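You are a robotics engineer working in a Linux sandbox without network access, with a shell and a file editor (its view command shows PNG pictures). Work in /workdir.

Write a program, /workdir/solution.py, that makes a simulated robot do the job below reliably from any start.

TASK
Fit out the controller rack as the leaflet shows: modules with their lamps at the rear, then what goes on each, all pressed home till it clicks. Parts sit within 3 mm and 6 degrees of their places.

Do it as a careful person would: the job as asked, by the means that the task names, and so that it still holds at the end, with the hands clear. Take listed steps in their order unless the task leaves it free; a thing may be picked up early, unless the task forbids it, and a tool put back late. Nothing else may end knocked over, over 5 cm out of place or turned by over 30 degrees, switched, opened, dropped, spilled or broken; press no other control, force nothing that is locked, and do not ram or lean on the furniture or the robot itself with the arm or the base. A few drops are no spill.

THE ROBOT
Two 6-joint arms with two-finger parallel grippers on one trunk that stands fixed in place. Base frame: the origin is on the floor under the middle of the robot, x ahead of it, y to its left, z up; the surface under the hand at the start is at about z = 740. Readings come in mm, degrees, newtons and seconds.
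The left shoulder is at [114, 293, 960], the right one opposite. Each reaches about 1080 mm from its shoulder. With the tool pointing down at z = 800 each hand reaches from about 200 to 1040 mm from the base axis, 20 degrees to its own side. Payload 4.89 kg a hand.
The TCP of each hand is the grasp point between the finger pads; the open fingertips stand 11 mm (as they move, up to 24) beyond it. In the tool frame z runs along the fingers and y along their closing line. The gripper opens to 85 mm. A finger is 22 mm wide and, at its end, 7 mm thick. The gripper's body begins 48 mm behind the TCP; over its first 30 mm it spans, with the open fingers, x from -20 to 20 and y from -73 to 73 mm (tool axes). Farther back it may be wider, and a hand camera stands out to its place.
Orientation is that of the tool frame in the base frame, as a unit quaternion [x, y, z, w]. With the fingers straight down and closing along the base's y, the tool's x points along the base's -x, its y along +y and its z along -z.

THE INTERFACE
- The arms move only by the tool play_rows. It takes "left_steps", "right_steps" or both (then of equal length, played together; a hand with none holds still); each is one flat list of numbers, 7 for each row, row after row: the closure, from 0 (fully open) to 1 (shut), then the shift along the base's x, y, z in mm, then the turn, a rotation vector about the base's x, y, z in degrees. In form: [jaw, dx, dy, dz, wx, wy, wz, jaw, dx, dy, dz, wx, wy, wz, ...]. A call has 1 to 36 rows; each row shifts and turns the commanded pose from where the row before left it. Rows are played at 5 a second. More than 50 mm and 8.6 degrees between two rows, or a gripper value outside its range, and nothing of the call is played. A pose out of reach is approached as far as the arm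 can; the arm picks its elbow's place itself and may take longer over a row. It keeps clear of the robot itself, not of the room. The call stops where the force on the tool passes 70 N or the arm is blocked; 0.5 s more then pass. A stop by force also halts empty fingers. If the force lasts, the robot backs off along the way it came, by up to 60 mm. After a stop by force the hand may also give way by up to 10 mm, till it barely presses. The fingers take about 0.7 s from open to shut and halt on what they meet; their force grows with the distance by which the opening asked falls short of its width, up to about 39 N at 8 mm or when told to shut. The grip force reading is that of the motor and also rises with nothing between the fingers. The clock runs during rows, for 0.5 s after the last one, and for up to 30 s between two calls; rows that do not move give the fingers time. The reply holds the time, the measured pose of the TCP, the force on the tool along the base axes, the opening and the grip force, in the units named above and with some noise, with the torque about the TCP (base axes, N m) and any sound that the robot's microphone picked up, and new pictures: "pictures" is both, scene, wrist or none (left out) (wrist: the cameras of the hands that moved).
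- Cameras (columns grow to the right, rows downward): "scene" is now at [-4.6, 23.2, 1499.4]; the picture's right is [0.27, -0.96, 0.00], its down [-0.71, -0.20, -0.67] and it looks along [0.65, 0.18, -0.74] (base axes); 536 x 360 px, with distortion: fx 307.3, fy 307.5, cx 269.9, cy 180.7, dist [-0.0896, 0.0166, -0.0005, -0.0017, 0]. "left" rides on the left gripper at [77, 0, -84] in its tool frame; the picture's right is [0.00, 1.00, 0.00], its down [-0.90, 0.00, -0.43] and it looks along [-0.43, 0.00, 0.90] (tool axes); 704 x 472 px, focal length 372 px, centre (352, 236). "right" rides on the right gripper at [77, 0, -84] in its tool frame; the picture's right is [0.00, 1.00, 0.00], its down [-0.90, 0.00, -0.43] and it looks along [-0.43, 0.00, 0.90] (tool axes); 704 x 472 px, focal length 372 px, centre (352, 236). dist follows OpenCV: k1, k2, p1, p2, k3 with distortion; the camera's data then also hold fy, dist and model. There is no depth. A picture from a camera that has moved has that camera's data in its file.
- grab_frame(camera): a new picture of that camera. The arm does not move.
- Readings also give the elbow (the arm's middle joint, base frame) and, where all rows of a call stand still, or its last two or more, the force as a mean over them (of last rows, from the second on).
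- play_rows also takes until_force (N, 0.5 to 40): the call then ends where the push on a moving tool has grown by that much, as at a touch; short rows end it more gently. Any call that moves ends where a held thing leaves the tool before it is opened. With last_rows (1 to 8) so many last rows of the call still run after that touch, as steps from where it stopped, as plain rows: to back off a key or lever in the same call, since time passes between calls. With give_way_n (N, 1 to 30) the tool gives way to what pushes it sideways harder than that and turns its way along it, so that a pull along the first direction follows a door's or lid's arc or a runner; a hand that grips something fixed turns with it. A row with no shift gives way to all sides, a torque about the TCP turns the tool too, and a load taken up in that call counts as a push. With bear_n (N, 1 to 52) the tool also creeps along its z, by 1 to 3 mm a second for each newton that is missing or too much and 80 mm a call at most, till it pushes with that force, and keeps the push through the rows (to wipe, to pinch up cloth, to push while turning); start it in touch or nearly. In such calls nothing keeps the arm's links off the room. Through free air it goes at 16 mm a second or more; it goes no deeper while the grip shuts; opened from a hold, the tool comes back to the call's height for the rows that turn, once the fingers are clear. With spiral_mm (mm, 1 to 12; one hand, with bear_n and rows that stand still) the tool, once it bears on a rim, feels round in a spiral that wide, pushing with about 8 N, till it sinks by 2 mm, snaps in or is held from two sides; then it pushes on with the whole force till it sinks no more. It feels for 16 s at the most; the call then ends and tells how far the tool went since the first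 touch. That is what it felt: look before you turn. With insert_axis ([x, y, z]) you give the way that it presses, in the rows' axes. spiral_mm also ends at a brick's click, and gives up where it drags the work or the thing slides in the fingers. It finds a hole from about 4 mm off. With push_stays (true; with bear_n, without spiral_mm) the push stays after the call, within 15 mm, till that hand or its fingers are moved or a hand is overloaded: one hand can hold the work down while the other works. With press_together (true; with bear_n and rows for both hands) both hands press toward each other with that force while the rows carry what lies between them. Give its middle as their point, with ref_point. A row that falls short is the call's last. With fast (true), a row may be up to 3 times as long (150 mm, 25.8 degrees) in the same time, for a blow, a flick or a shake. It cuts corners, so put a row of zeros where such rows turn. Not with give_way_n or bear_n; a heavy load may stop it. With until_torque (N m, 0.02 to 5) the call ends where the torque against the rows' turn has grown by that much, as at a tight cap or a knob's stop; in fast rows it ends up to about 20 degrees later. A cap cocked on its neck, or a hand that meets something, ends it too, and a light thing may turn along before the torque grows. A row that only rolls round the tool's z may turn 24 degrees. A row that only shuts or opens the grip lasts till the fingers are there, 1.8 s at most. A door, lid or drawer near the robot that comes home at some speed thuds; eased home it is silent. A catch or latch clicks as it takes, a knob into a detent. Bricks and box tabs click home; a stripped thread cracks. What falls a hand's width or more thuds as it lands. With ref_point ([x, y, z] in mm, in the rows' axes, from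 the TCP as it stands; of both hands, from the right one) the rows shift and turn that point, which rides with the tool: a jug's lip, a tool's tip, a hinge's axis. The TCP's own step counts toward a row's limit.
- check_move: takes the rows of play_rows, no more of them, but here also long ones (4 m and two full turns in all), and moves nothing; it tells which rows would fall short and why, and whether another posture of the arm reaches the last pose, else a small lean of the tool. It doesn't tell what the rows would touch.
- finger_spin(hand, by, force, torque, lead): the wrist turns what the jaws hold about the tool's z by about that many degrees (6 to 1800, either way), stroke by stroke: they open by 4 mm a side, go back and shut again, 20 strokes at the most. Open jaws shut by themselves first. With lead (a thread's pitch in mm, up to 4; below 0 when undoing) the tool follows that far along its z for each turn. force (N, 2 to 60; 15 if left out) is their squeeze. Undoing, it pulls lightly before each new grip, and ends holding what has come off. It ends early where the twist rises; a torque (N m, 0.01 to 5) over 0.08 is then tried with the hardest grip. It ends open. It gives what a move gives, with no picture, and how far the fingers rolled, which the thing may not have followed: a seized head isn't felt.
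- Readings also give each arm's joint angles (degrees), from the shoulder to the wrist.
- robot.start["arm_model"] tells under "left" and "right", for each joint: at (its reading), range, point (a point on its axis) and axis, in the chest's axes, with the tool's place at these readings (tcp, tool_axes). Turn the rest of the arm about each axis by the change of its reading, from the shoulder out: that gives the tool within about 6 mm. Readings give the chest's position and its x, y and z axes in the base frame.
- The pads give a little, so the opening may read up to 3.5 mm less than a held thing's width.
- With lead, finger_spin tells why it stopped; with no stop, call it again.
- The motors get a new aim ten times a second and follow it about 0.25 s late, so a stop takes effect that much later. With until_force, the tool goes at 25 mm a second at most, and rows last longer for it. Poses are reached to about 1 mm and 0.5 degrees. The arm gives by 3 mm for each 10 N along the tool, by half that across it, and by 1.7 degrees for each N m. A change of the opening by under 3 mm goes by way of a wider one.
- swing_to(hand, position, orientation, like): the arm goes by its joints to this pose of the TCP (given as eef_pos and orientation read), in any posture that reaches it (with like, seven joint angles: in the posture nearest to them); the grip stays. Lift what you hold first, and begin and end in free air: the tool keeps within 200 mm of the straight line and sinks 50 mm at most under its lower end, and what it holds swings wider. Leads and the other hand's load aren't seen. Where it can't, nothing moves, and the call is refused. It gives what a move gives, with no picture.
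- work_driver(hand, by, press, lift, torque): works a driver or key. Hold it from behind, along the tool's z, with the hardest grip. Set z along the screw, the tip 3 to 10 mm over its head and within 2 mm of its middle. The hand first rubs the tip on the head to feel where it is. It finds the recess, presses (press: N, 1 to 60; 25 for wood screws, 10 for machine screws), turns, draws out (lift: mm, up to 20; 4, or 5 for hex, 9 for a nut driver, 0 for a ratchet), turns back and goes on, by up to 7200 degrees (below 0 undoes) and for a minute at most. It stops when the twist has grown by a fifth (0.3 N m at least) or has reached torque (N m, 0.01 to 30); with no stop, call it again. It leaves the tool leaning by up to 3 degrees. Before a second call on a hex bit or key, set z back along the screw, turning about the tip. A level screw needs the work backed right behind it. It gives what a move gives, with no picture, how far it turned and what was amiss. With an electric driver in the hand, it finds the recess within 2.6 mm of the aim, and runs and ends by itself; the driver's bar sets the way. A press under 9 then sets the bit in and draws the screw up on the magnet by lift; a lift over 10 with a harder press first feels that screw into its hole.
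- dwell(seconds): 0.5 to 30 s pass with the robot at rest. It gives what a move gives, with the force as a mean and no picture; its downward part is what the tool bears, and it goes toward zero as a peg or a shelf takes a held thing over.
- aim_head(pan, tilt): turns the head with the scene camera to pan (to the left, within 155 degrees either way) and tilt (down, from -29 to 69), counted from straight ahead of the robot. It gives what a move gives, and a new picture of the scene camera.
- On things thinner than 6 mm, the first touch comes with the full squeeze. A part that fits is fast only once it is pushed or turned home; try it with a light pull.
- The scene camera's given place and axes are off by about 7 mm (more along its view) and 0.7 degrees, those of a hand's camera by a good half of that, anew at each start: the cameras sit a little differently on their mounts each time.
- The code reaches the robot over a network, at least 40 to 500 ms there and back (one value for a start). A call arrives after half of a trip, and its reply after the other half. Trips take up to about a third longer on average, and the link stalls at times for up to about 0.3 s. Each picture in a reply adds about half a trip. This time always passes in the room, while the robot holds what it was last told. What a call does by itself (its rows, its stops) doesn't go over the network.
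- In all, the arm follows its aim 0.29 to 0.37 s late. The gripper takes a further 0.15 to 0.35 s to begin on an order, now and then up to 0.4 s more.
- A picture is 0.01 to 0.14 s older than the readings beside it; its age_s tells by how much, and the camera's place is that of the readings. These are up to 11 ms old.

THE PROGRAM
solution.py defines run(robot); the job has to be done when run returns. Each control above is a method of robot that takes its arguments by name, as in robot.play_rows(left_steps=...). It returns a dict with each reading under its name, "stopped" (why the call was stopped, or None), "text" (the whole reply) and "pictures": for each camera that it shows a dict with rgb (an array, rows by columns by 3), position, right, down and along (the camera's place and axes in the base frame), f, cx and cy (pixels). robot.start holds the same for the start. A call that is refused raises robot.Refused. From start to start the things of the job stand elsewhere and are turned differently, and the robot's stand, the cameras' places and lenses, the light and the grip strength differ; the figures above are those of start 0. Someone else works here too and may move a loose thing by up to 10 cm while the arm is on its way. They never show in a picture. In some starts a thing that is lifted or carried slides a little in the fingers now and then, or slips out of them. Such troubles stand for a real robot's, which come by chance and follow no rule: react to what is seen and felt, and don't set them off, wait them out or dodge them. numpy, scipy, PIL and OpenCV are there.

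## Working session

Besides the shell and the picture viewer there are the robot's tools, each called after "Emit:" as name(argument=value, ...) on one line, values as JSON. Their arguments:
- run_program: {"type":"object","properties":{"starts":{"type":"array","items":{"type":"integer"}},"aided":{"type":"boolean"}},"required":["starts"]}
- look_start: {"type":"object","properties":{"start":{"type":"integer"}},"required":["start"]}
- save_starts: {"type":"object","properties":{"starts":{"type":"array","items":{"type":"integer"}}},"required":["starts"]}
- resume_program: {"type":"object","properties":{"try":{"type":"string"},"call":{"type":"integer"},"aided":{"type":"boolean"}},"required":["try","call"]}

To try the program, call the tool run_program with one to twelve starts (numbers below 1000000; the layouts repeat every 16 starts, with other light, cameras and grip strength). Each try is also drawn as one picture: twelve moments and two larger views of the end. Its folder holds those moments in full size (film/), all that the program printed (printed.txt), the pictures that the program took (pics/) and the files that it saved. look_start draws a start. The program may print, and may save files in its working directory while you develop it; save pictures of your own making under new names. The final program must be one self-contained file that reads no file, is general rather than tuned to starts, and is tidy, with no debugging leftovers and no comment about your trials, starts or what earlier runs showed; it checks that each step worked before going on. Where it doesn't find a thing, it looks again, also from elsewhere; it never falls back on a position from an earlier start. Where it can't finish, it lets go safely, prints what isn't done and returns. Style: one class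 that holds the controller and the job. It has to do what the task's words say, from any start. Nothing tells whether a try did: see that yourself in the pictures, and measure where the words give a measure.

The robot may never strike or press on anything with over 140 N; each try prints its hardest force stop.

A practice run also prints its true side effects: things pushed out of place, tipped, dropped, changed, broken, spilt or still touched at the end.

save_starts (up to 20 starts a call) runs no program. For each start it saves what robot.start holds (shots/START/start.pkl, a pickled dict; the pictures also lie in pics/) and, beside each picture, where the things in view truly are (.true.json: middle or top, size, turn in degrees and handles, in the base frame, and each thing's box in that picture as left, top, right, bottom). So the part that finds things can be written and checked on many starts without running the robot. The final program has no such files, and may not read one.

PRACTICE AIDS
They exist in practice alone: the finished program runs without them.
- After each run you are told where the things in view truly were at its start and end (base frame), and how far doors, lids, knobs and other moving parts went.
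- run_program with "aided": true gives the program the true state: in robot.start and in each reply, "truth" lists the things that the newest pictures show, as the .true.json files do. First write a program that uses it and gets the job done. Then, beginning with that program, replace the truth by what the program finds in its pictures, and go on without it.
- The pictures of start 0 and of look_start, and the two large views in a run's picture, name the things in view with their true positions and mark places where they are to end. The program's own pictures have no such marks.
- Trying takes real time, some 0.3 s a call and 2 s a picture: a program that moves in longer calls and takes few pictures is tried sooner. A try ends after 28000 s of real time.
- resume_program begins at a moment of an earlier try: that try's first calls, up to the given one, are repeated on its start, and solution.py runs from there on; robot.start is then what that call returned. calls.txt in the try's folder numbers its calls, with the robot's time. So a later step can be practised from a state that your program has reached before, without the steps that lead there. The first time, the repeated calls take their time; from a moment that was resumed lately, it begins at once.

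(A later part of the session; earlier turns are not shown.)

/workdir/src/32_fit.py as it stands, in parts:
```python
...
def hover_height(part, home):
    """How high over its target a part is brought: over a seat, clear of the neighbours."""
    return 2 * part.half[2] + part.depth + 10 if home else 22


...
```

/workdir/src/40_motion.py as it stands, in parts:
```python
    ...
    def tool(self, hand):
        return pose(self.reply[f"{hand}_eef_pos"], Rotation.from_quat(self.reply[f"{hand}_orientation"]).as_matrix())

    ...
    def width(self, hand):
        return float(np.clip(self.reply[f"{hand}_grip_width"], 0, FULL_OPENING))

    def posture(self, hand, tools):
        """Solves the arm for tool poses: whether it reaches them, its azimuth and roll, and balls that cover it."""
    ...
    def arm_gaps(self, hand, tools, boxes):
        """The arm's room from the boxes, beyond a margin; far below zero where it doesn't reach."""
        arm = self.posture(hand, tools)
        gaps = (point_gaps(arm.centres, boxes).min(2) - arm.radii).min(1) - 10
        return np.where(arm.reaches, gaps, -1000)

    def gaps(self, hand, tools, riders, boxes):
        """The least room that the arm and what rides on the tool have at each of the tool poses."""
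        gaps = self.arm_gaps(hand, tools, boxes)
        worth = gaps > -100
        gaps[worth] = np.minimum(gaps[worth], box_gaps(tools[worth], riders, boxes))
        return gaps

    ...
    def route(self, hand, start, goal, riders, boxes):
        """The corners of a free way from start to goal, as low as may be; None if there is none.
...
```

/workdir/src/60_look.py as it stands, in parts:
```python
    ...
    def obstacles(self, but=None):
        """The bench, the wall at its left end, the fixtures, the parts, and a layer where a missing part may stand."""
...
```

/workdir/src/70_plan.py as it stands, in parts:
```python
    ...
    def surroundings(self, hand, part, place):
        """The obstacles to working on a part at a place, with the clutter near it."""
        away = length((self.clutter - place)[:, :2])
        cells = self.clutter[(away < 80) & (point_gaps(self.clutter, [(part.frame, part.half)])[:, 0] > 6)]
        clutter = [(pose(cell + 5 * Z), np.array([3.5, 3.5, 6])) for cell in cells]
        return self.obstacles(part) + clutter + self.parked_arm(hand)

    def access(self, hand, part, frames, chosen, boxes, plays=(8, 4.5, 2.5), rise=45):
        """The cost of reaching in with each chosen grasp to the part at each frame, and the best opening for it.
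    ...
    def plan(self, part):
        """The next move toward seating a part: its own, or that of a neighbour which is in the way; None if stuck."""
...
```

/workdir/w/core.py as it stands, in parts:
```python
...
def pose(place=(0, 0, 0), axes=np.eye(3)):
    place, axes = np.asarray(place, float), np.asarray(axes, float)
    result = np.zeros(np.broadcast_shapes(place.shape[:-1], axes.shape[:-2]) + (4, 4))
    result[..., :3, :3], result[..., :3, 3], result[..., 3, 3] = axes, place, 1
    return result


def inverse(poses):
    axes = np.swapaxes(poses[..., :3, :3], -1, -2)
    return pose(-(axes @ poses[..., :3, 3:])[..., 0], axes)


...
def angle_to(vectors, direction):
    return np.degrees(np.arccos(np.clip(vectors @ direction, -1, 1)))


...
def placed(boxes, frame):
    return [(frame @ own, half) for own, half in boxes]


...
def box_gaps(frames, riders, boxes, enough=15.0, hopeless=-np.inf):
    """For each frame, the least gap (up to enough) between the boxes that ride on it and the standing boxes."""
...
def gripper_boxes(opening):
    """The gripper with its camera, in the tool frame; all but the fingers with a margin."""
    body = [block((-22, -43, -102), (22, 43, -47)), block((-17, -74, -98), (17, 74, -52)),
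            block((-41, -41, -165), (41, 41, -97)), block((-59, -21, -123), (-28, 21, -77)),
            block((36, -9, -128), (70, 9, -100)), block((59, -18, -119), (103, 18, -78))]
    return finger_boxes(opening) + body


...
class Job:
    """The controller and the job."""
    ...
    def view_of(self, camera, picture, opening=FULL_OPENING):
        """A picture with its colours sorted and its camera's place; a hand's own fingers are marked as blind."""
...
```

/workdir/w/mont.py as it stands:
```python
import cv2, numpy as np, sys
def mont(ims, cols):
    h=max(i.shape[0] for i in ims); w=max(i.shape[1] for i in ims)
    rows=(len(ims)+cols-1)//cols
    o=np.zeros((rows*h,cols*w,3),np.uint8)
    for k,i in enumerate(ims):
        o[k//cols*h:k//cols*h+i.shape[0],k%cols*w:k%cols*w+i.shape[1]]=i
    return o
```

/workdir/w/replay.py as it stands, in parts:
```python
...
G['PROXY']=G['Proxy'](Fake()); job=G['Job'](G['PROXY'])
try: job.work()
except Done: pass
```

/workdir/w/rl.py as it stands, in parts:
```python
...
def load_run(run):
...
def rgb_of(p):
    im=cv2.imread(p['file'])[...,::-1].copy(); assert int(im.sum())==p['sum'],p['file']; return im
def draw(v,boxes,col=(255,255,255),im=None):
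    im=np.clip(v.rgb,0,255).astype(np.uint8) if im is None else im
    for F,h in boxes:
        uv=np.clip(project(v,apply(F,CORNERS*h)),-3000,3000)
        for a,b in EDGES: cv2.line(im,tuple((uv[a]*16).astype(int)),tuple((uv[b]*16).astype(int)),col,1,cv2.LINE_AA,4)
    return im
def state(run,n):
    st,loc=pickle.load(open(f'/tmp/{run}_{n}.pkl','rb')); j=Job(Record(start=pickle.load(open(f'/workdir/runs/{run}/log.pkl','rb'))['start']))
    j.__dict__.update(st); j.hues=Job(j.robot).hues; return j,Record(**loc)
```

```bash
cd /workdir; for s in 4 5 6 8 10 11 15; do echo "=== $s"; python w/tv.py 013_start$s | grep -v "plan .* HOME\|calib" | cut -c1-200; done
```

```text
=== 4
101.2 c45 p22 surveyed t 36 []
651.1 c232 p64 rack pow[0.4,-0.4,2.2]/0,0,0,0
784.5 c278 p76 feel [0,0,0,0,0,0.5] F [-0.1,-0.5,-1] at [0,0.3,0.2]
=== 5
91.2 c45 p22 surveyed t 38 []
250.3 c90 p33 ! {} the held thing left the tool; the comman [] [603.5,77.3,892.7] [-0.4,-0.1,0.3] 0
250.3 c90 p33 TRAVEL FAILED left [545,-102,889] [-58.5,-179.8,-3.9,0.3,0.2,79.6]
250.3 c90 p33 LOST processor [604,77,893]
250.3 c90 p33 transfer processor False
268.6 c97 p36 surveyed t 2 []
383.2 c139 p48 grip False t 0.7 match 0.30 [0,0,0] input [546,-144,878] yaw -90 tilt 0 | err [0.6,-0.2,24.6] dyaw -0.2 tt 4
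383.2 c139 p48 TRAVEL FAILED left [375,-139,807] [-170.5,9.9,-83.7,0,0,0]
396.8 c143 p48 LOST input [369,18,856]
396.8 c143 p48 transfer input False
412.4 c150 p51 surveyed t 2 []
736.5 c280 p81 plan TB left bench cost 4.9 w 34 askew 90 tilt 0/0 target [375,-135,745]
791.3 c297 p84 transfer TB True
803.9 c302 p86 plan TB left bench cost 10 w 34 askew 30 tilt 60/30 target [375,-135,750]
826.3 c306 p87 ! {'uf': 7} the arm was blocked (forearm on somethin [] [374.6,-110.5,769.8] [-0.7,0.1,0.3] 50.4
832.4 c309 p87 LOST TB [375,-136,745]
832.4 c309 p87 pick False w 50.4 gf 0.1 False
832.4 c309 p87 transfer TB False
864.6 c318 p90 surveyed t 2 []
875.2 c322 p92 plan TB left bench cost 10.2 w 34 askew 45 tilt 45/45 target [375,-135,750]
930.2 c342 p95 transfer TB True
980.9 c363 p100 feel [0,0,0,0,0,0.5] F [-1.5,0.3,1.4] at [0,-0.2,1.5]
1349.7 c499 p135 feel [0,0,0,0,0,0.5] F [3,-1.7,0.6] at [-0.4,0.4,1.4]
=== 6
108.3 c45 p22 surveyed t 43 []
397.4 c189 p54 TRAVEL FAILED right [695,-203,894] [-111.7,-283.6,82.5,-0.1,-0.1,-100.6]
397.4 c189 p54 TRAVEL FAILED right [531,-79,812] [-275,-159.8,-0.2,0,0,0]
397.4 c189 p54 TRAVEL FAILED right [531,-151,812] [-275.1,-231.8,-0.2,0,0,0]
397.4 c189 p54 TRAVEL FAILED right [531,-223,812] [-275.2,-303.8,-0.2,0,0,0]
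412.5 c194 p54 LOST analogue [517,88,851]
412.5 c194 p54 transfer analogue False
430.2 c201 p57 surveyed t 2 []
527.9 c248 p68 TRAVEL FAILED right [695,-236,890] [-37.9,-473.9,74.1,0.1,-0.2,-0.5]
541.7 c253 p68 LOST counter [533,-94,852]
541.7 c253 p68 transfer counter False
556.8 c260 p71 surveyed t 3 []
775 c373 p97 feel [0,0,0,0,0,0.5] F [-4.5,1.4,6.9] at [0.8,-1.3,3.7]
776.4 c374 p97 feel [0,0,0,0,0,-1] F [-4.6,-0.3,1.5] at [0.2,-0.8,0.4]
789.5 c382 p99 rack ana[-0.8,-0.6,2.1]/-0.2,0,0,0
842.7 c410 p106 rack out[0.1,-1.0,2.0]/-0.4,0,0,0 ana[-1.0,-0.6,3.2]/-0.2,0,0,0 cou[-1.0,-0.4,2.3]/0,0,0,0
864.9 c425 p106 PRESS_ON TB True
871.7 c430 p108 rack ana[-1.0,-0.7,2.1]/-0.2,0,0,0 cou[-1.1,-0.3,1.9]/0,0,0,0
934.8 c461 p115 rack ana[-1.1,-0.3,2.1]/-0.2,0,0,0 cou[-1.3,-0.4,2.0]/0,0,0,0
979.7 c481 p120 feel [0,0,0,0,0,0.5] F [-2.6,0.5,0] at [-0.5,0.1,0]
990.5 c489 p122 rack ana[-0.8,-0.5,3.0]/-0.2,0,0,0
=== 8
105.5 c45 p22 surveyed t 105 []
330.3 c127 p41 feel [0,0,0,0,0,0.5] F [-4,-2.1,11.6] at [0,-0.5,6.9]
334.1 c129 p41 feel [0,0,0,0,0,-1] F [-3.6,-0.5,15.7] at [-0.1,-0.2,6.4]
336.1 c130 p41 feel [0.6,0,0,0,0,0.5] F [-3.6,-1.5,12.1] at [0.1,-0.2,5.1]
355.7 c139 p43 rack inp[-2.0,0.2,0.1]/-0.6,0,0,2
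439.7 c172 p50 rack inp[-1.9,0.0,1.3]/-0.6,0,0,2
520.9 c204 p57 rack inp[-1.7,-0.1,1.0]/-0.6,0,0,2
607.5 c235 p64 rack inp[-1.7,0.0,1.0]/-0.6,0,0,2
686.1 c262 p71 rack ter[-1.2,-0.3,0.1]/-0.6,0,1,1
745.6 c283 p76 feel [0,0,0,0,0,0.5] F [-0.3,0.1,1.6] at [0.2,-0.8,1.4]
766.8 c293 p78 rack ter[-1.0,-0.5,0.1]/-0.6,0,1,1
838.2 c319 p85 rack ter[-1.2,-0.5,0.1]/-0.6,0,1,1 ter[0.1,-0.4,0.1]/-0.2,0,1,0
892.1 c337 p90 feel [0,0,0,0,0,0.5] F [-1.6,0.9,-1.5] at [0.8,-0.1,2.2]
913.1 c347 p92 rack ter[-0.8,-0.3,0.2]/-0.6,0,1,1 ter[0.3,-0.1,0.2]/-0.2,0,1,0
985.2 c373 p99 rack ter[-0.9,-0.2,0.2]/-0.6,0,1,1
1049 c394 p104 feel [0,0,0,0,0,0.5] F [0,3.9,0.6] at [0.3,-0.5,1.9]
1067.3 c403 p106 rack ter[-0.9,-0.4,0.3]/-0.6,0,1,1
=== 10
163.3 c45 p22 surveyed t 35 []
314.8 c89 p33 ! {} the held thing left the tool; the comman ['thud'] [696.9,60,933.5] [-0.4,-0.2,1] 0
314.8 c89 p33 TRAVEL FAILED left [644,-103,897] [-52.9,-163.2,-36.4,0.1,0.2,-55.4]
314.8 c89 p33 LOST processor [697,60,934]
314.8 c89 p33 transfer processor False
335 c96 p36 surveyed t 3 []
801.4 c273 p76 feel [0,0,0,0,0,0.5] F [-1.4,1,3.6] at [0,-0.4,3.3]
934.7 c324 p89 ! {} the held thing left the tool; the comman ['thud'] [591.5,10.1,909.8] [0,0,-0.3] 0
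934.7 c324 p89 TRAVEL FAILED left [639,-204,896] [47.6,-213.9,-13.7,0,-0.3,27.1]
934.7 c324 p89 LOST TB [592,10,910]
934.7 c324 p89 transfer TB False
951.6 c331 p92 surveyed t 2 []
1037.6 c361 p99 rack inp[0.8,-0.1,1.8]/0.4,0,0,0
1097.8 c382 p104 feel [0,0,0,0,0,0.5] F [3,-0.8,4.6] at [-0.9,0,4.7]
1099.7 c383 p104 feel [0,0,0,0,0,-1] F [4.5,-1.6,4.2] at [-1,0.3,4.6]
1101.6 c384 p104 feel [0.6,0,0,0,0,0.5] F [-0.6,0.5,3.9] at [-0.7,0,4.5]
1103.5 c385 p104 feel [-0.6,0.6,0,0,0,0.4] F [3.1,-2.8,1.8] at [-0.8,1.9,2.2]
1123.2 c394 p106 rack cou[-2.4,-0.9,2.4]/-1,0,0,2 ter[-2.0,-0.7,0.4]/-2,-1,1,2
1158 c411 p106 PRESS_ON TB True
1250 c444 p116 feel [0,0,0,0,0,0.5] F [0.3,0.8,1.5] at [0.3,0,1.1]
1269.6 c453 p118 rack cou[-0.8,-0.6,1.9]/0,0,0,0
=== 11
162.6 c45 p22 surveyed t 37 []
603.1 c192 p57 rack inp[0.2,-0.8,2.9]/0.4,0,0,1
774.2 c253 p71 rack ter[-1.0,-0.9,0.7]/-1.6,0,0,1
=== 15
88.8 c45 p22 surveyed t 36 []
892.9 c344 p92 rack inp[0.3,0.2,2.1]/0.4,0,0,0 ana[-0.5,-0.2,2.1]/-0.2,0,0,0 cou[-0.4,-0.4,2.3]/0,0,0,0
933.4 c356 p96 TRAVEL FAILED left [689,-52,901] [-255.6,-426.9,103,0,-0.1,-146.4]
954.6 c361 p96 LOST cart [532,12,859]
954.6 c361 p96 transfer cart False
975.6 c368 p99 surveyed t 2 []
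1052 c396 p106 rack inp[-0.2,0.0,1.9]/0.4,0,0,0 cou[-0.6,-0.8,2.2]/0,0,0,0 mem[-0.1,-0.7,0.7]/0.2,-1,1,0
1063.8 c400 p108 plan conn left bench cost 9.1 w 24 askew 60 tilt 30/60 target [532,11,751]
1119.7 c420 p111 transfer conn True
1197.4 c449 p118 rack mem[-0.3,-0.6,0.0]/0.2,-1,1,0
```

```bash
cd /workdir/w; cat t5.py; cat t9.py; export OMP_NUM_THREADS=1; /usr/bin/time -v python replay.py 013_start7 44 45 202 426 2>&1 | grep -i "saved\|Maximum res\|Elapsed\|Error"; cat /sys/fs/cgroup/memory.max 2>/dev/null; dmesg 2>/dev/null | tail -5
```

```text
from off import *
ad=Job.adopt
def adopt(j,p,f): p.fit=f; return ad(j,p,f)
Job.adopt=adopt
for s in map(int,sys.argv[1:]):
    L,j,V,st=setup(s); T={t['name']:t for t in L['truth']}; lf=T['controller leaflet']
    vs=[v for v in V if v.tag in('survey',)]
    j.map_bench([v for v in V if v.tag!='cart']+[j.view_of('scene',st['pictures']['scene'])])
    t=time.time(); j.detect(vs); out=[]; qs=[]; t=time.time()-t
    j.map_clutter([v for v in V if v.tag!='cart'])
    for p in j.parts:
        if p.frame is None: out.append(p.name+' MISSING %.2f'%p.fit.quality); continue
        d,dy,tl,tt=compare(p,L['truth']); f=p.fit; qs.append((f.quality,length(d)))
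        if length(d)>2 or (abs(dy)>3 and tt<40) or abs(tl-tt)>3 or f.quality<0.7:
            out.append('%s d%s yaw%.1f tilt %.0f/%d q %.2f ev %.2f'%(p.name,d.round(1),dy,tl,tt,f.quality,f.evidence))
    p=j.parts[10]; c=''
    if p.frame is not None:
        cv=[v for v in V if v.tag=='cart']; j.adopt(p,j.fit_part(p,cv,p.frame[:3,3],p.frame))
        c='cart q %.2f tilt %s ev %s'%(p.fit.quality,np.round(compare(p,L['truth'])[2:]),[np.round(mark_evidence(p,p.frame[None],[v],j.screens(p))[0],2).item() for v in cv])
    pickle.dump(dict(frames=[p.frame for p in j.parts],**{k:getattr(j,k) for k in 'rack racks level bench board leaflet bare clutter'.split()}),open(f'/tmp/state{s}.pkl','wb'))
    print(s,'t %.1f'%t,np.median(qs,0).round(2),'leaf',(apply(j.leaflet,[[0,96,0]])[0,:2]-lf['centre'][:2]).round(1),'%.1f'%wrapped(yaw(j.leaflet)-lf['yaw']),c,*['\n    '+o for o in out],flush=True)
from off import *
def show_plan(p):
    if p is None: return 'NONE'
    return '%s %s %s c%.1f w%.0f o%.0f r%.0f ask%.0f tilt %.0f/%.0f tip %s' % (p.part.name[:8], p.hand[0], 'HOME' if p.home else 'bench', p.cost, p.width, p.opening, p.release,
        angle_to(p.grasp[:3, 2], -Z), angle_to((p.part.frame @ p.grasp)[:3, 2], -Z), angle_to((p.target @ p.grasp)[:3, 2], -Z), (p.grasp[:3, 3] + tip_reach(p.width) * p.grasp[:3, 2]).round(0)+0)
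for s in map(int,sys.argv[1:]):
    st=pickle.load(open(f'/workdir/shots/{s}/start.pkl','rb')); j=Job(Record(start=st)); j.heading=0.; j.hand='left'
    S=pickle.load(open(f'/tmp/state{s}.pkl','rb'))
    for p,F in zip(j.parts,S.pop('frames')):
        p.frame=F; p.oriented=True
        if F is not None and not p.is_module and s!=7 and 'cart' in p.name or (F is not None and F[2,2]<-.9): V=F@p.alike; p.frame=V[V[:,2,2].argmax()]
    j.__dict__.update(S); out=[]; t=time.time(); n=0
    for p in j.parts:
        for k in range(4):
            if p.frame is None or p.seated: break
            pl=j.plan(p); n+=1
            if pl is None or not pl.home or pl.cost>5.5 or pl.hand=='right': out.append(('' if pl and pl.part is p else 'for %s: '%p.name)+show_plan(pl))
            if pl is None: break
            pl.part.frame=pl.target; pl.part.seated=pl.home; j.hand=pl.hand
    print(s,'t %.0f n %d'%(time.time()-t,n),*['\n    '+o for o in out],flush=True)
```

```bash
cd /workdir/w; export OMP_NUM_THREADS=1; sed -i 's/^try: job.work()/import resource\ntry: job.work()/' replay.py; echo "print('maxrss MB',resource.getrusage(resource.RUSAGE_SELF).ru_maxrss/1024)" >> replay.py; (python replay.py 013_start7 44 45 202 203 426 2>&1 | tail -7) & (python replay.py 013_start9 155 156 246 247 420 2>&1 | tail -7); wait; cat /sys/fs/cgroup/memory.max 2>/dev/null; dmesg 2>/dev/null | tail -5; ulimit -a | head -20
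```

```text
saved 44
saved 45
saved 202
saved 203
saved 426
maxrss MB 572.26953125
saved 155
saved 156
saved 246
saved 247
saved 420
maxrss MB 574.3515625
real-time non-blocking time  (microseconds, -R) unlimited
core file size              (blocks, -c) 0
data seg size               (kbytes, -d) unlimited
scheduling priority                 (-e) 0
file size                   (blocks, -f) unlimited
pending signals                     (-i) 15865
max locked memory           (kbytes, -l) 8192
max memory size             (kbytes, -m) unlimited
open files                          (-n) 20000
pipe size                (512 bytes, -p) 8
POSIX message queues         (bytes, -q) 819200
real-time priority                  (-r) 0
stack size                  (kbytes, -s) 8192
cpu time                   (seconds, -t) unlimited
max user processes                  (-u) 15865
virtual memory              (kbytes, -v) unlimited
file locks                          (-x) unlimited
```

```bash
cd /workdir/w; export OMP_NUM_THREADS=1; cat > t15.py <<'EOF'
from rl import *
for run,n in [a.split(':') for a in sys.argv[1:]]:
    j,L=state(run,int(n)); plan=L.plan; hand=plan.hand
    load = placed(plan.part.boxes, plan.grip) + placed(plan.part.boxes, pose(8 * Z) @ plan.grip)
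    goal=pose(hover_height(plan.part,plan.home) * Z) @ plan.target @ inverse(plan.grip)
    riders=gripper_boxes(j.width(hand))+load; boxes=j.obstacles(); start=j.tool(hand)
    st=start.copy()
    print(run,n,plan.part.name,start[:3,3].round(),goal[:3,3].round(),'ends',j.gaps(hand,np.array([start,goal]),riders,boxes).round(1))
    for up in (0,10,22,30,50,80,110,150,200):
        T=pose(up*Z)@np.array([start,goal]); a=j.posture(hand,T)
        print('  up',up,'arm',j.arm_gaps(hand,T,boxes).round(1),'rid',box_gaps(T,riders,boxes).round(1),'span',a.span.round(),'roll',a.roll.round())
    t=time.time(); r=j.route(hand,start,goal,riders,boxes); print('  route',None if r is None else [c[:3,3].round().tolist() for c in r],'%.1f s'%(time.time()-t))
EOF
python t15.py 013_start7:203 013_start9:156 013_start9:247
```

```text
013_start7 203 output module [692. 329. 815.] [ 469. -139.  866.] ends [13.6 15. ]
  up 0 arm [ 17.6 200.2] rid [13.6 15. ] span [550. 562.] roll [-119.  -71.]
  up 10 arm [ 17.6 208.5] rid [15. 15.] span [552. 564.] roll [-119.  -71.]
  up 22 arm [ 17.6 218.7] rid [15. 15.] span [555. 567.] roll [-119.  -71.]
  up 30 arm [ 17.6 217.7] rid [15. 15.] span [557. 569.] roll [-119.  -71.]
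  up 50 arm [ 17.6 212.3] rid [15. 15.] span [562. 575.] roll [-119.  -71.]
  up 80 arm [ 17.6 204.8] rid [15. 15.] span [571. 585.] roll [-119.  -71.]
  up 110 arm [ 17.6 198.3] rid [15. 15.] span [581. 597.] roll [-119.  -71.]
  up 150 arm [ 17.6 191.1] rid [15. 15.] span [597. 614.] roll [-119.  -71.]
  up 200 arm [ 17.6 184.9] rid [15. 15.] span [619. 639.] roll [-119.  -71.]
  route [[692.0, 329.0, 895.0], [469.0, -139.0, 895.0], [469.0, -139.0, 866.0]] 0.2 s
013_start9 156 output module [645. 329. 817.] [579. -55. 867.] ends [14. 15.]
  up 0 arm [186.1 233. ] rid [14. 15.] span [799. 480.] roll [-32. -11.]
  up 10 arm [195.8 240.8] rid [15. 15.] span [800. 482.] roll [-32. -11.]
  up 22 arm [207.5 250.2] rid [15. 15.] span [801. 485.] roll [-32. -11.]
  up 30 arm [215.3 256.6] rid [15. 15.] span [802. 488.] roll [-32. -11.]
  up 50 arm [-1000.    272.8] rid [15. 15.] span [805. 494.] roll [-32. -11.]
  up 80 arm [-1000.    297.4] rid [15. 15.] span [810. 505.] roll [-32. -11.]
  up 110 arm [-1000.    322.9] rid [15. 15.] span [816. 517.] roll [-32. -11.]
  up 150 arm [-1000.    357.7] rid [15. 15.] span [826. 536.] roll [-32. -11.]
  up 200 arm [-1000.    402.5] rid [15. 15.] span [841. 563.] roll [-32. -11.]
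  route [[579.0, -55.0, 867.0]] 0.1 s
013_start9 247 counter module [941. 237. 812.] [941. 237. 812.] ends [13.4 13.5]
  up 0 arm [43.1 42.9] rid [13.4 13.5] span [795. 795.] roll [-74. -74.]
  up 10 arm [46.4 46.3] rid [14.9 14.7] span [796. 796.] roll [-74. -74.]
  up 22 arm [50.6 50.5] rid [15. 15.] span [798. 798.] roll [-74. -74.]
  up 30 arm [53.5 53.4] rid [15. 15.] span [799. 799.] roll [-74. -74.]
  up 50 arm [61.  60.9] rid [15. 15.] span [802. 803.] roll [-74. -74.]
  up 80 arm [-1000. -1000.] rid [15. 15.] span [808. 809.] roll [-74. -74.]
  up 110 arm [-1000. -1000.] rid [15. 15.] span [815. 816.] roll [-74. -74.]
  up 150 arm [-1000. -1000.] rid [15. 15.] span [826. 826.] roll [-74. -74.]
  up 200 arm [-1000. -1000.] rid [15. 15.] span [842. 843.] roll [-74. -74.]
  route [[941.0, 237.0, 812.0]] 0.0 s
```

```bash
cd /workdir/w; export OMP_NUM_THREADS=1; sed -i 's/start=j.tool(hand)$/start=pose(22*Z)@j.tool(hand)/' t15.py; python t15.py 013_start7:202 013_start9:155 013_start9:246
```

```text
013_start7 202 output module [691. 329. 815.] [ 645. -179.  890.] ends [13.5  6.7]
  up 0 arm [ 17.9 191. ] rid [13.5  6.7] span [549. 795.] roll [-119.  131.]
  up 10 arm [ 17.9 200.6] rid [15. 13.] span [551. 798.] roll [-119.  131.]
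  up 22 arm [ 17.9 212.2] rid [15. 15.] span [554. 801.] roll [-119.  131.]
  up 30 arm [ 17.9 219.9] rid [15. 15.] span [555. 803.] roll [-119.  131.]
  up 50 arm [   17.9 -1000. ] rid [15. 15.] span [561. 808.] roll [-119.  131.]
  up 80 arm [   17.9 -1000. ] rid [15. 15.] span [569. 817.] roll [-119.  131.]
  up 110 arm [   17.9 -1000. ] rid [15. 15.] span [580. 827.] roll [-119.  131.]
  up 150 arm [   17.9 -1000. ] rid [15. 15.] span [595. 842.] roll [-119.  131.]
  up 200 arm [   17.9 -1000. ] rid [15. 15.] span [618. 863.] roll [-119.  131.]
  route None 2.4 s
013_start9 155 output module [644. 328. 817.] [ 745. -179.  891.] ends [14.2  6.8]
  up 0 arm [185.9 192.6] rid [14.2  6.8] span [797. 617.] roll [-32.  86.]
  up 10 arm [195.6 202.2] rid [15.  12.8] span [798. 620.] roll [-32.  86.]
  up 22 arm [207.3 213.7] rid [15. 15.] span [800. 623.] roll [-32.  86.]
  up 30 arm [215.1 221.4] rid [15. 15.] span [800. 626.] roll [-32.  86.]
  up 50 arm [-1000.    240.8] rid [15. 15.] span [803. 632.] roll [-32.  86.]
  up 80 arm [-1000.    257.9] rid [15. 15.] span [808. 643.] roll [-32.  86.]
  up 110 arm [-1000.    273.1] rid [15. 15.] span [814. 655.] roll [-32.  86.]
  up 150 arm [-1000.    295.9] rid [15. 15.] span [824. 673.] roll [-32.  86.]
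  up 200 arm [-1000.    328.4] rid [15. 15.] span [839. 697.] roll [-32.  86.]
  route None 2.2 s
013_start9 246 counter module [939. 237. 812.] [583. -54. 812.] ends [13.6 14. ]
  up 0 arm [ 43.8 162.7] rid [13.6 14. ] span [794. 601.] roll [-74. -59.]
  up 10 arm [ 47.2 170.6] rid [14.9 15. ] span [795. 603.] roll [-74. -59.]
  up 22 arm [ 51.5 180.3] rid [15. 15.] span [796. 605.] roll [-74. -59.]
  up 30 arm [ 54.4 186.7] rid [15. 15.] span [798. 607.] roll [-74. -59.]
  up 50 arm [ 62.  203.1] rid [15. 15.] span [801. 611.] roll [-74. -59.]
  up 80 arm [-1000.    224.8] rid [15. 15.] span [807. 619.] roll [-74. -59.]
  up 110 arm [-1000.    219.4] rid [15. 15.] span [814. 628.] roll [-74. -59.]
  up 150 arm [-1000.    213.2] rid [15. 15.] span [825. 642.] roll [-74. -59.]
  up 200 arm [-1000.    207.4] rid [15. 15.] span [841. 663.] roll [-74. -59.]
  route None 2.1 s
```

```bash
cd /workdir/w; export OMP_NUM_THREADS=1; cat > t16.py <<'EOF'
from rl import *
D=pickle.load(open('/workdir/runs/013_start5/log.pkl','rb'))
j=Job(Record(start=D['start']))
for i in (302,303,305,306,307):
    n,k,r=D['log'][i]; print(i+1,n,{a:(len(b)//7 if 'steps' in a else b) for a,b in k.items()}); 
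    if n=='play_rows':
        if i==305: print(r['text'])
        j.reply=r; T=j.tool('left'); a=j.posture('left',T[None]); print(T[:3].round(2), r['left_joint angles'], r['left_elbow'],'model',a.centres[0].round().tolist(),a.span,a.roll,a.azimuth)
print(D['start']['truth'][:3])
EOF
python t16.py; ls ../runs/013_start5/film; grep -n "^ *8[0-3]" ../runs/013_start5/trace.txt | cut -c1-250
```

```text
303 play_rows {'left_steps': 3}
[[-6.400e-01  7.700e-01  1.000e-02  3.655e+02]
 [ 7.700e-01  6.400e-01 -1.000e-02 -1.239e+02]
 [-1.000e-02 -0.000e+00 -1.000e+00  8.500e+02]] [48.3, 28.0, 0.0, 100.6, 129.4, 90.0, -1.7] [192.0, 266.4, 1335.2] model [[364.0, -122.0, 1032.0], [364.0, -122.0, 1072.0], [363.0, -121.0, 1112.0], [330.0, -84.0, 1091.0], [289.0, -38.0, 1090.0], [344.0, -4.0, 1091.0], [401.0, 46.0, 1091.0], [193.0, 271.0, 1335.0], [96.0, 185.0, 1335.0], [362.0, 73.0, 1127.0], [332.0, 108.0, 1164.0], [292.0, 154.0, 1213.0], [243.0, 213.0, 1274.0]] [522.55787894] [-1.79122712] [-48.26303144]
304 play_rows {'left_steps': 23}
[[-0.000e+00 -1.000e+00 -1.000e-02  3.762e+02]
 [-5.000e-01  1.000e-02 -8.700e-01 -7.540e+01]
 [ 8.700e-01  0.000e+00 -5.000e-01  7.860e+02]] [23.6, 48.4, 0.0, 130.7, 213.4, 37.0, 130.6] [347.2, 285.0, 1240.1] model [[378.0, 82.0, 877.0], [379.0, 117.0, 897.0], [379.0, 152.0, 917.0], [341.0, 151.0, 879.0], [294.0, 171.0, 844.0], [328.0, 226.0, 851.0], [359.0, 296.0, 851.0], [351.0, 293.0, 1243.0], [299.0, 174.0, 1243.0], [353.0, 285.0, 910.0], [353.0, 287.0, 968.0], [352.0, 288.0, 1047.0], [351.0, 291.0, 1145.0]] [341.57170549] [130.50644361] [-23.63149534]
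306 play_rows {'left_steps': 5, 'until_force': 7}
clock: 826.3
left_eef_pos: [374.6, -110.5, 769.8]
left_orientation: [0.612, -0.612, 0.353, 0.355]
left_force: [-0.7, 0.1, 0.3]
left_torque: [0.01, 0.0, 0.03]
left_grip_width: 50.4
left_grasp_force: 0.0
left_joint angles: [28.1, 52.5, 0.0, 125.3, 217.1, 40.1, 137.0]
left_elbow: [355.4, 254.7, 1217.0]
right_eef_pos: [391.3, -449.5, 1097.3]
right_orientation: [0.003, 1.0, -0.001, -0.001]
right_force: [-0.5, 0.4, 0.5]
right_torque: [-0.01, -0.03, 0.02]
right_grip_width: 85.1
right_grasp_force: 0.1
right_joint angles: [-28.7, -26.1, 0.0, 116.4, 90.2, 90.1, -28.3]
right_elbow: [-97.2, -323.5, 1343.1]
left joints allow a turn about the tool's z of: [310.0, -30.0]
the left forearm leant on something, up to 78 N
chest position: [-0.0, -0.0, 959.9]
chest axes: [[1.0, 0.0, 0.0001], [0.0, 1.0, 0.0], [-0.0001, 0.0, 1.0]]
head pan, tilt: [19.9, 45.1]
hardest press of base, trunk or arm so far: 42 N
stops so far: 1
stopped in row 5 (left hand): the arm was blocked (forearm on something outside); the commanded pose is now the measured one
[[ 0.000e+00 -1.000e+00 -0.000e+00  3.746e+02]
 [-5.000e-01  0.000e+00 -8.700e-01 -1.105e+02]
 [ 8.700e-01  0.000e+00 -5.000e-01  7.698e+02]] [28.1, 52.5, 0.0, 125.3, 217.1, 40.1, 137.0] [355.4, 254.7, 1217.0] model [[375.0, 47.0, 861.0], [375.0, 82.0, 880.0], [375.0, 117.0, 900.0], [341.0, 118.0, 859.0], [299.0, 140.0, 820.0], [337.0, 192.0, 827.0], [373.0, 259.0, 827.0], [357.0, 261.0, 1219.0], [296.0, 146.0, 1219.0], [365.0, 250.0, 886.0], [364.0, 252.0, 945.0], [362.0, 254.0, 1023.0], [360.0, 258.0, 1121.0]] [375.90651506] [137.01023098] [-28.16797045]
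307 play_rows {'left_steps': 3}
[[ 0.000e+00 -1.000e+00  0.000e+00  3.747e+02]
 [-5.000e-01 -0.000e+00 -8.700e-01 -1.105e+02]
 [ 8.700e-01  0.000e+00 -5.000e-01  7.699e+02]] [28.2, 52.5, 0.0, 125.3, 217.1, 40.1, 137.0] [355.4, 254.7, 1217.0] model [[375.0, 47.0, 861.0], [375.0, 82.0, 881.0], [375.0, 117.0, 901.0], [340.0, 117.0, 859.0], [298.0, 140.0, 820.0], [336.0, 192.0, 827.0], [373.0, 259.0, 827.0], [357.0, 261.0, 1219.0], [296.0, 146.0, 1219.0], [365.0, 250.0, 886.0], [364.0, 252.0, 945.0], [362.0, 254.0, 1023.0], [359.0, 257.0, 1121.0]] [375.7135339] [137.17233201] [-28.21987895]
308 play_rows {'left_steps': 3}
[[ 0.000e+00 -1.000e+00 -0.000e+00  3.769e+02]
 [-5.000e-01  0.000e+00 -8.700e-01 -6.970e+01]
 [ 8.700e-01  0.000e+00 -5.000e-01  7.930e+02]] [22.9, 47.1, 0.0, 131.9, 213.0, 36.9, 130.4] [342.4, 292.6, 1249.2] model [[377.0, 88.0, 884.0], [377.0, 123.0, 904.0], [378.0, 157.0, 924.0], [339.0, 156.0, 886.0], [292.0, 176.0, 851.0], [326.0, 231.0, 858.0], [356.0, 301.0, 858.0], [346.0, 299.0, 1250.0], [296.0, 179.0, 1250.0], [350.0, 291.0, 917.0], [349.0, 292.0, 975.0], [348.0, 294.0, 1054.0], [347.0, 296.0, 1152.0]] [334.44334714] [130.28133184] [-22.95125926]
[{'name': 'power module', 'centre': [583.0, 303.0, 782.0], 'size': [44.0, 56.0, 68.0], 'yaw': -90.0, 'tilt': 0, 'foot_top_z': [748.0, 816.0]}, {'name': 'processor module', 'centre': [617.0, 111.0, 782.0], 'size': [52.0, 56.0, 68.0], 'yaw': 175.0, 'tilt': 0, 'foot_top_z': [748.0, 816.0]}, {'name': 'input module', 'centre': [694.0, 242.0, 774.0], 'size': [22.0, 56.0, 68.0], 'yaw': 54.0, 'tilt': 0, 'foot_top_z': [740.0, 808.0]}]
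00_0s.png
01_56s.png
02_94s.png
03_160s.png
04_223s.png
05_323s.png
06_453s.png
07_626s.png
08_859s.png
09_1011s.png
10_1186s.png
11_1377s.png
147: 803.9 c302 p86   fit terminal block [375.0, -135.0, 745.0] yaw -120 tilt 90 | err [0.4, 0.0, -0.8] dyaw -30.0 true tilt 90 q 0.96 ev 2.07
148: 803.9 c302 p86 plan t 4.5 terminal block left bench cost 10.0 w 34 open 50 rel 44 askew 30 tilt 60/30 at [-6.0, 0.0, -2.0] target [375.0, -135.0, 750.0]
149: 821.2 c305 p87   confirm True terminal block [375.0, -136.0, 745.0] yaw -120 tilt 90 | err [0.2, -0.6, -0.8] dyaw -30.0 true tilt 90 sup 0.94
150: 826.3 c306 p87    ! {'until_force': 7} the arm was blocked (forearm on somethin [] [374.6, -110.5, 769.8] [-0.7, 0.1, 0.3] 50.4
151: 832.4 c309 p87 LOST terminal block [375.0, -136.0, 745.0]
152: 832.4 c309 p87   pick False w 50.4 gf 0.1 False
153: 832.4 c309 p87 transfer terminal block False 
```

View /workdir/runs/013_start5/film.png

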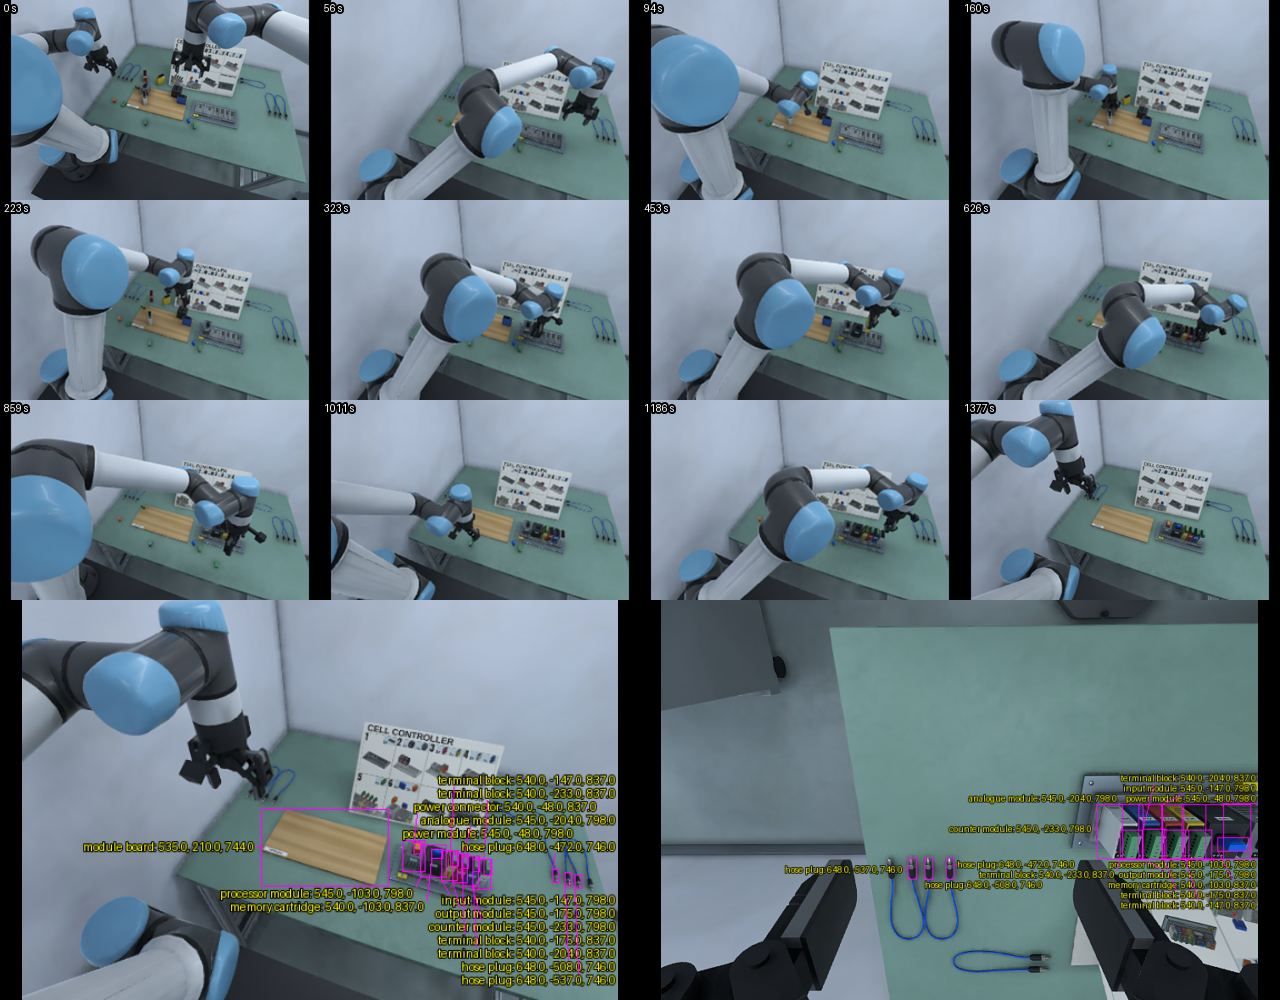

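```bash
cd /workdir; python -c "
import pickle
D=pickle.load(open('runs/013_start5/log.pkl','rb'))
for t in D['start']['truth']: print(t['name'],t['centre'],t['size'],t['yaw'])
print(D['start']['arm_model']['left'])
"; grep -l "leant\|blocked" runs/*/trace.txt; python - <<'EOF'
import pickle,glob
for f in sorted(glob.glob('/workdir/runs/01*/log.pkl')):
    D=pickle.load(open(f,'rb'))
    for i,(n,k,r) in enumerate(D['log']):
        for l in r['text'].splitlines():
            if 'leant' in l or 'brush' in l or 'touch' in l and 'stopped' not in l: print(f[14:-8],i+1,l[:150])
EOF
```

```text
power module [583.0, 303.0, 782.0] [44.0, 56.0, 68.0] -90.0
processor module [617.0, 111.0, 782.0] [52.0, 56.0, 68.0] 175.0
input module [694.0, 242.0, 774.0] [22.0, 56.0, 68.0] 54.0
output module [697.0, 352.0, 774.0] [22.0, 56.0, 68.0] -68.0
analogue module [564.0, 68.0, 782.0] [22.0, 56.0, 68.0] 180.0
counter module [510.0, 283.0, 782.0] [22.0, 56.0, 68.0] 118.0
power connector [458.0, 469.0, 751.0] [14.0, 24.0, 22.0] 126.0
memory cartridge [451.0, 2.0, 751.0] [22.0, 10.0, 22.0] 34.0
terminal block [596.0, 370.0, 759.0] [12.0, 34.0, 22.0] 159.0
terminal block [371.0, 225.0, 751.0] [12.0, 34.0, 22.0] -86.0
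terminal block [452.0, 402.0, 746.0] [12.0, 34.0, 22.0] -173.0
terminal block [430.0, -38.0, 751.0] [12.0, 34.0, 22.0] 99.0
hose plug [648.0, 442.0, 746.0] [12.0, 10.0, 40.0] 90.0
hose plug [648.0, 478.0, 746.0] [12.0, 10.0, 40.0] -90.0
hose plug [648.0, 507.0, 746.0] [12.0, 10.0, 40.0] 90.0
hose plug [648.0, 543.0, 746.0] [12.0, 10.0, 40.0] -90.0
{'at': [-24.91, -11.78, 0.0, 123.96, 112.2, 89.96, -24.91], 'range': [[-170.0, 170.0], [-95.0, 112.0], [0.0, 0.0], [2.0, 164.0], [-66.0, 273.0], [-170.0, 170.0], [-175.0, 175.0]], 'point': [[60.0, 420.0, 0.0], [118.1, 294.8, 0.0], [118.1, 294.8, 0.0], [-15.7, 377.1, 416.0], [313.5, 530.0, 268.0], [367.0, 414.8, 268.0], [457.7, 456.9, 168.1]], 'axis': [[0.0, 0.0, -1.0], [-0.4212, 0.907, 0.0], [0.0, 0.0, 0.0], [-0.4212, 0.907, 0.0], [0.4212, -0.907, 0.0], [0.907, 0.4212, 0.0002], [-0.0005, 0.0005, 1.0]], 'slides': [False, False, False, False, False, False, False], 'tcp': [457.8, 456.8, 26.0], 'tool_axes': [[-1.0, -0.0001, -0.0005], [-0.0001, 1.0, -0.0005], [0.0005, -0.0005, -1.0]]}
runs/013_start5/trace.txt
013_start5 306 the left forearm leant on something, up to 78 N
013_start5 307 the left forearm leant on something, up to 6 N
013_start5 308 the left forearm leant on something, up to 5 N
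```

```bash
cd /workdir; grep "fit terminal" runs/013_start5/trace.txt | cut -c1-170; python - <<'EOF'
import pickle
D=pickle.load(open('/workdir/runs/013_start5/log.pkl','rb'))
last=None
for i,(n,k,r) in enumerate(D['log']):
    for t in r.get('truth',[]) if r['pictures'] else []:
        if t['name']=='terminal block' and abs(t['centre'][0]-371)<40 and abs(t['centre'][1]-225)<40:
            s=(t['centre'],t['yaw'],t['tilt'])
            if s!=last: print(i+1,r.get('clock'),s)
            last=s
EOF
```

```text
  91.2 c45 p22   fit terminal block [452.0, 403.0, 745.0] yaw -103 tilt 90 | err [-0.4, 0.7, -0.8] dyaw 70.4 true tilt 90 q 0.89 ev 2.12
  91.2 c45 p22   fit terminal block [371.0, 226.0, 750.0] yaw -86 tilt 0 | err [0.3, 0.7, -0.8] dyaw 0.5 true tilt 0 q 0.96 ev 1.22
  91.2 c45 p22   fit terminal block [430.0, -38.0, 750.0] yaw -81 tilt 0 | err [-0.4, 0.3, -0.8] dyaw -0.0 true tilt 0 q 0.97 ev 1.41
  91.2 c45 p22   fit terminal block [596.0, 370.0, 758.0] yaw -21 tilt 0 | err [0.1, 0.3, -0.8] dyaw 0.2 true tilt 0 q 0.94 ev 0.42
 736.5 c280 p81   fit terminal block [452.0, 403.0, 745.0] yaw 64 tilt 90 | err [-0.1, 0.7, -0.8] dyaw 57.3 true tilt 90 q 0.80 ev 2.18
 803.9 c302 p86   fit terminal block [375.0, -135.0, 745.0] yaw -120 tilt 90 | err [0.4, 0.0, -0.8] dyaw -30.0 true tilt 90 q 0.96 ev 2.07
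 864.6 c318 p90   fit terminal block [375.0, -135.0, 745.0] yaw 104 tilt 90 | err [0.2, -0.1, -0.8] dyaw 13.9 true tilt 90 q 0.89 ev 1.75
 875.2 c322 p92   fit terminal block [375.0, -135.0, 745.0] yaw 6 tilt 90 | err [0.3, 0.0, -0.8] dyaw -83.7 true tilt 90 q 0.96 ev 2.11
 941.1 c347 p97   fit terminal block [376.0, -134.0, 750.0] yaw 60 tilt 0 | err [-0.7, -0.1, -0.8] dyaw -0.2 true tilt 0 q 0.96 ev 1.55
1011.2 c376 p104   fit terminal block [373.0, 222.0, 750.0] yaw -87 tilt 0 | err [0.3, 0.5, -0.8] dyaw -1.2 true tilt 0 q 0.94 ev 2.20
1085.3 c403 p111   fit terminal block [430.0, -37.0, 750.0] yaw 98 tilt 0 | err [-0.2, 0.6, -0.8] dyaw -0.8 true tilt 0 q 0.95 ev 2.02
1157.1 c428 p118   fit terminal block [596.0, 370.0, 758.0] yaw 158 tilt 0 | err [-0.0, 0.3, -0.8] dyaw -0.9 true tilt 0 q 0.66 ev 2.24
3 None ([371.0, 225.0, 751.0], -86.0, 0)
313 None ([373.0, 221.0, 751.0], -86.0, 0)
383 None ([373.0, 221.0, 751.0], -87.0, 0)
```

View /workdir/runs/013_start5/film/08_859s.png

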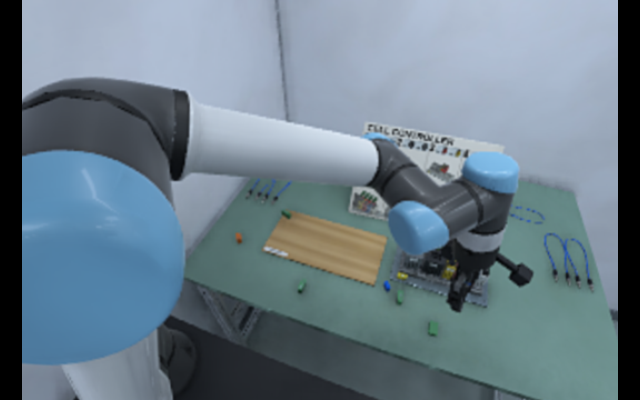

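```bash
cd /workdir/w; export OMP_NUM_THREADS=1; cat > t17.py <<'EOF'
from rl import *
j,L=state('013_start7',426); p=j.parts[10]; print(p.name,p.frame.round(2),p.oriented,p.tries)
v=L.views[-1]; print(len(L.views))
print('board',j.board[:3,3].round(),np.degrees(np.arctan2(j.board[1,0],j.board[0,0])),'leaf',j.leaflet[:3,3].round(), 'bench',j.bench, j.rack[:3,3])
for hand in j.racks:
    B=j.surroundings(hand,p,p.frame[:3,3]); ch=np.arange(len(p.grasps.tools))
    c,o=j.access(hand,p,p.frame[None],ch,B); print(hand,len(B),len(j.obstacles(p)),np.isfinite(c).sum())
    c,o=j.access(hand,p,p.frame[None],ch,j.obstacles(p)); print(hand,'no clutter',np.isfinite(c).sum())
    T=p.frame@p.grasps.tools; ok=angle_to(T[:,:3,2],-Z)<63
    print(ok.sum(),(j.arm_gaps(hand,T[ok],B)>0).sum(),(j.arm_gaps(hand,T[ok],B)>-100).sum())
print([ (b[0][:3,3].round().tolist()) for b in j.surroundings('left',p,p.frame[:3,3])[len(j.obstacles(p)):-14]])
ims=[draw(v,j.surroundings('left',p,p.frame[:3,3])[2:-14]+placed(p.boxes,p.frame)) for v in L.views]
cv2.imwrite('/tmp/a.png',np.hstack(ims)[...,::-1])
EOF
python t17.py
```

```text
memory cartridge [[-5.3000e-01 -0.0000e+00  8.5000e-01  7.4012e+02]
 [-8.5000e-01  0.0000e+00 -5.3000e-01  3.5722e+02]
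 [-0.0000e+00 -1.0000e+00 -0.0000e+00  7.4488e+02]
 [ 0.0000e+00  0.0000e+00  0.0000e+00  1.0000e+00]] True 2Traceback (most recent call last):
  File "/workdir/w/t17.py", line 3, in <module>
    v=L.views[-1]; print(len(L.views))
      ~~~~~~~^^^^
IndexError: list index out of range
```

View /tmp/a.png

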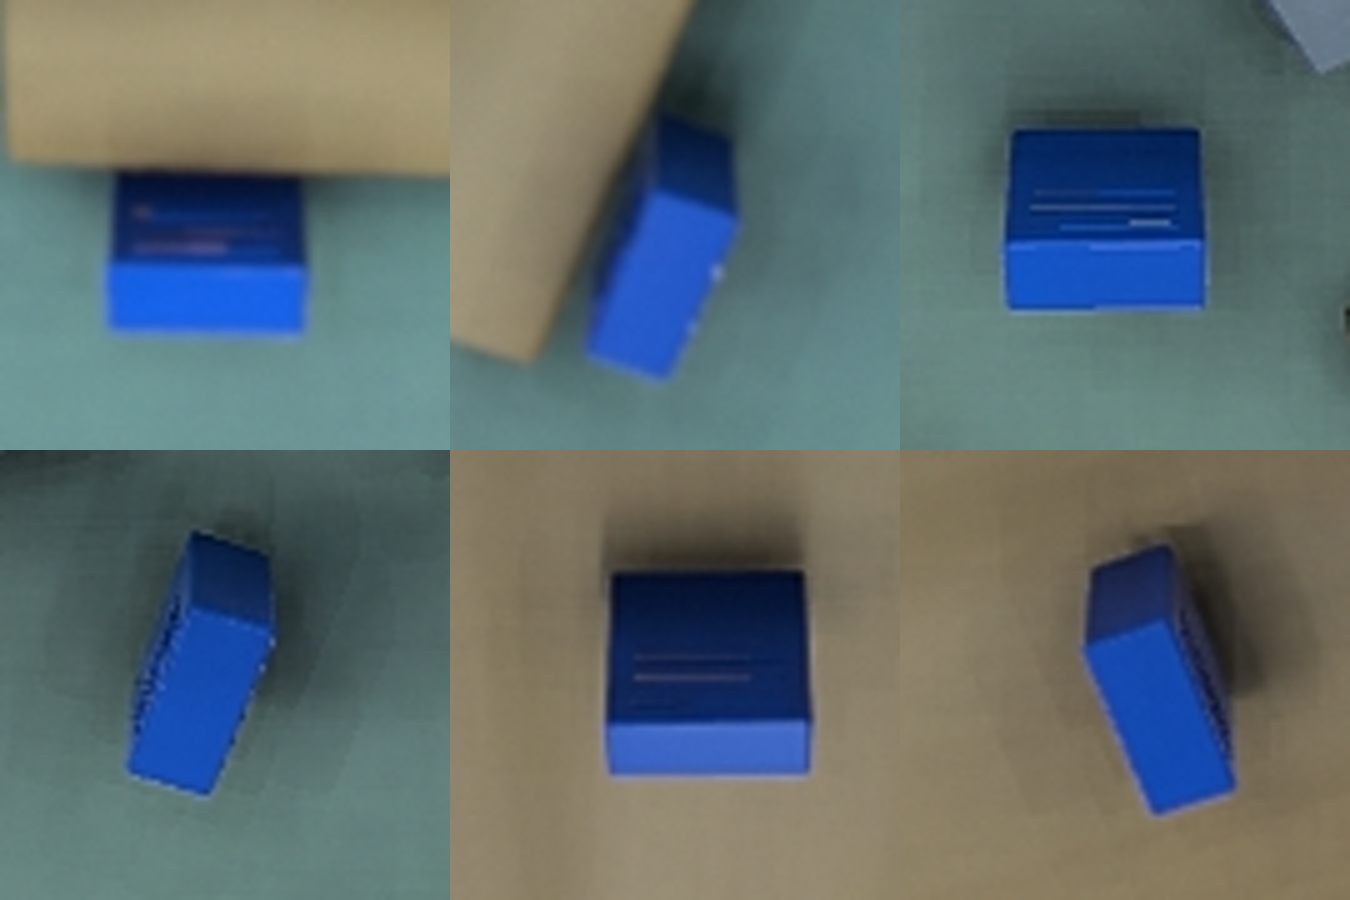

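```bash
cd /workdir/w; export OMP_NUM_THREADS=1; python - <<'EOF'
s=open('t17.py').read()
s=s.replace("v=L.views[-1]; print(len(L.views))","D=load_run('013_start7'); L.views=[j.view_of(q['cam'],dict(q,rgb=rgb_of(q))) for q in D['pics'] if 422<q['call']<=426]")
open('t17.py','w').write(s)
EOF
python t17.py
```

```text
memory cartridge [[-5.3000e-01 -0.0000e+00  8.5000e-01  7.4012e+02]
 [-8.5000e-01  0.0000e+00 -5.3000e-01  3.5722e+02]
 [-0.0000e+00 -1.0000e+00 -0.0000e+00  7.4488e+02]
 [ 0.0000e+00  0.0000e+00  0.0000e+00  1.0000e+00]] True 2
board [636. 211. 740.] -90.3200968059033 leaf [786.  -4. 740.] bench (array([-715., -270.]), array([490., 515.])) [ 645.20543679 -134.55551934  739.87976373]
right 40 26 0
right no clutter 0
1660 146 284
left 40 26 0
left no clutter 0
1660 770 1348
[]
```

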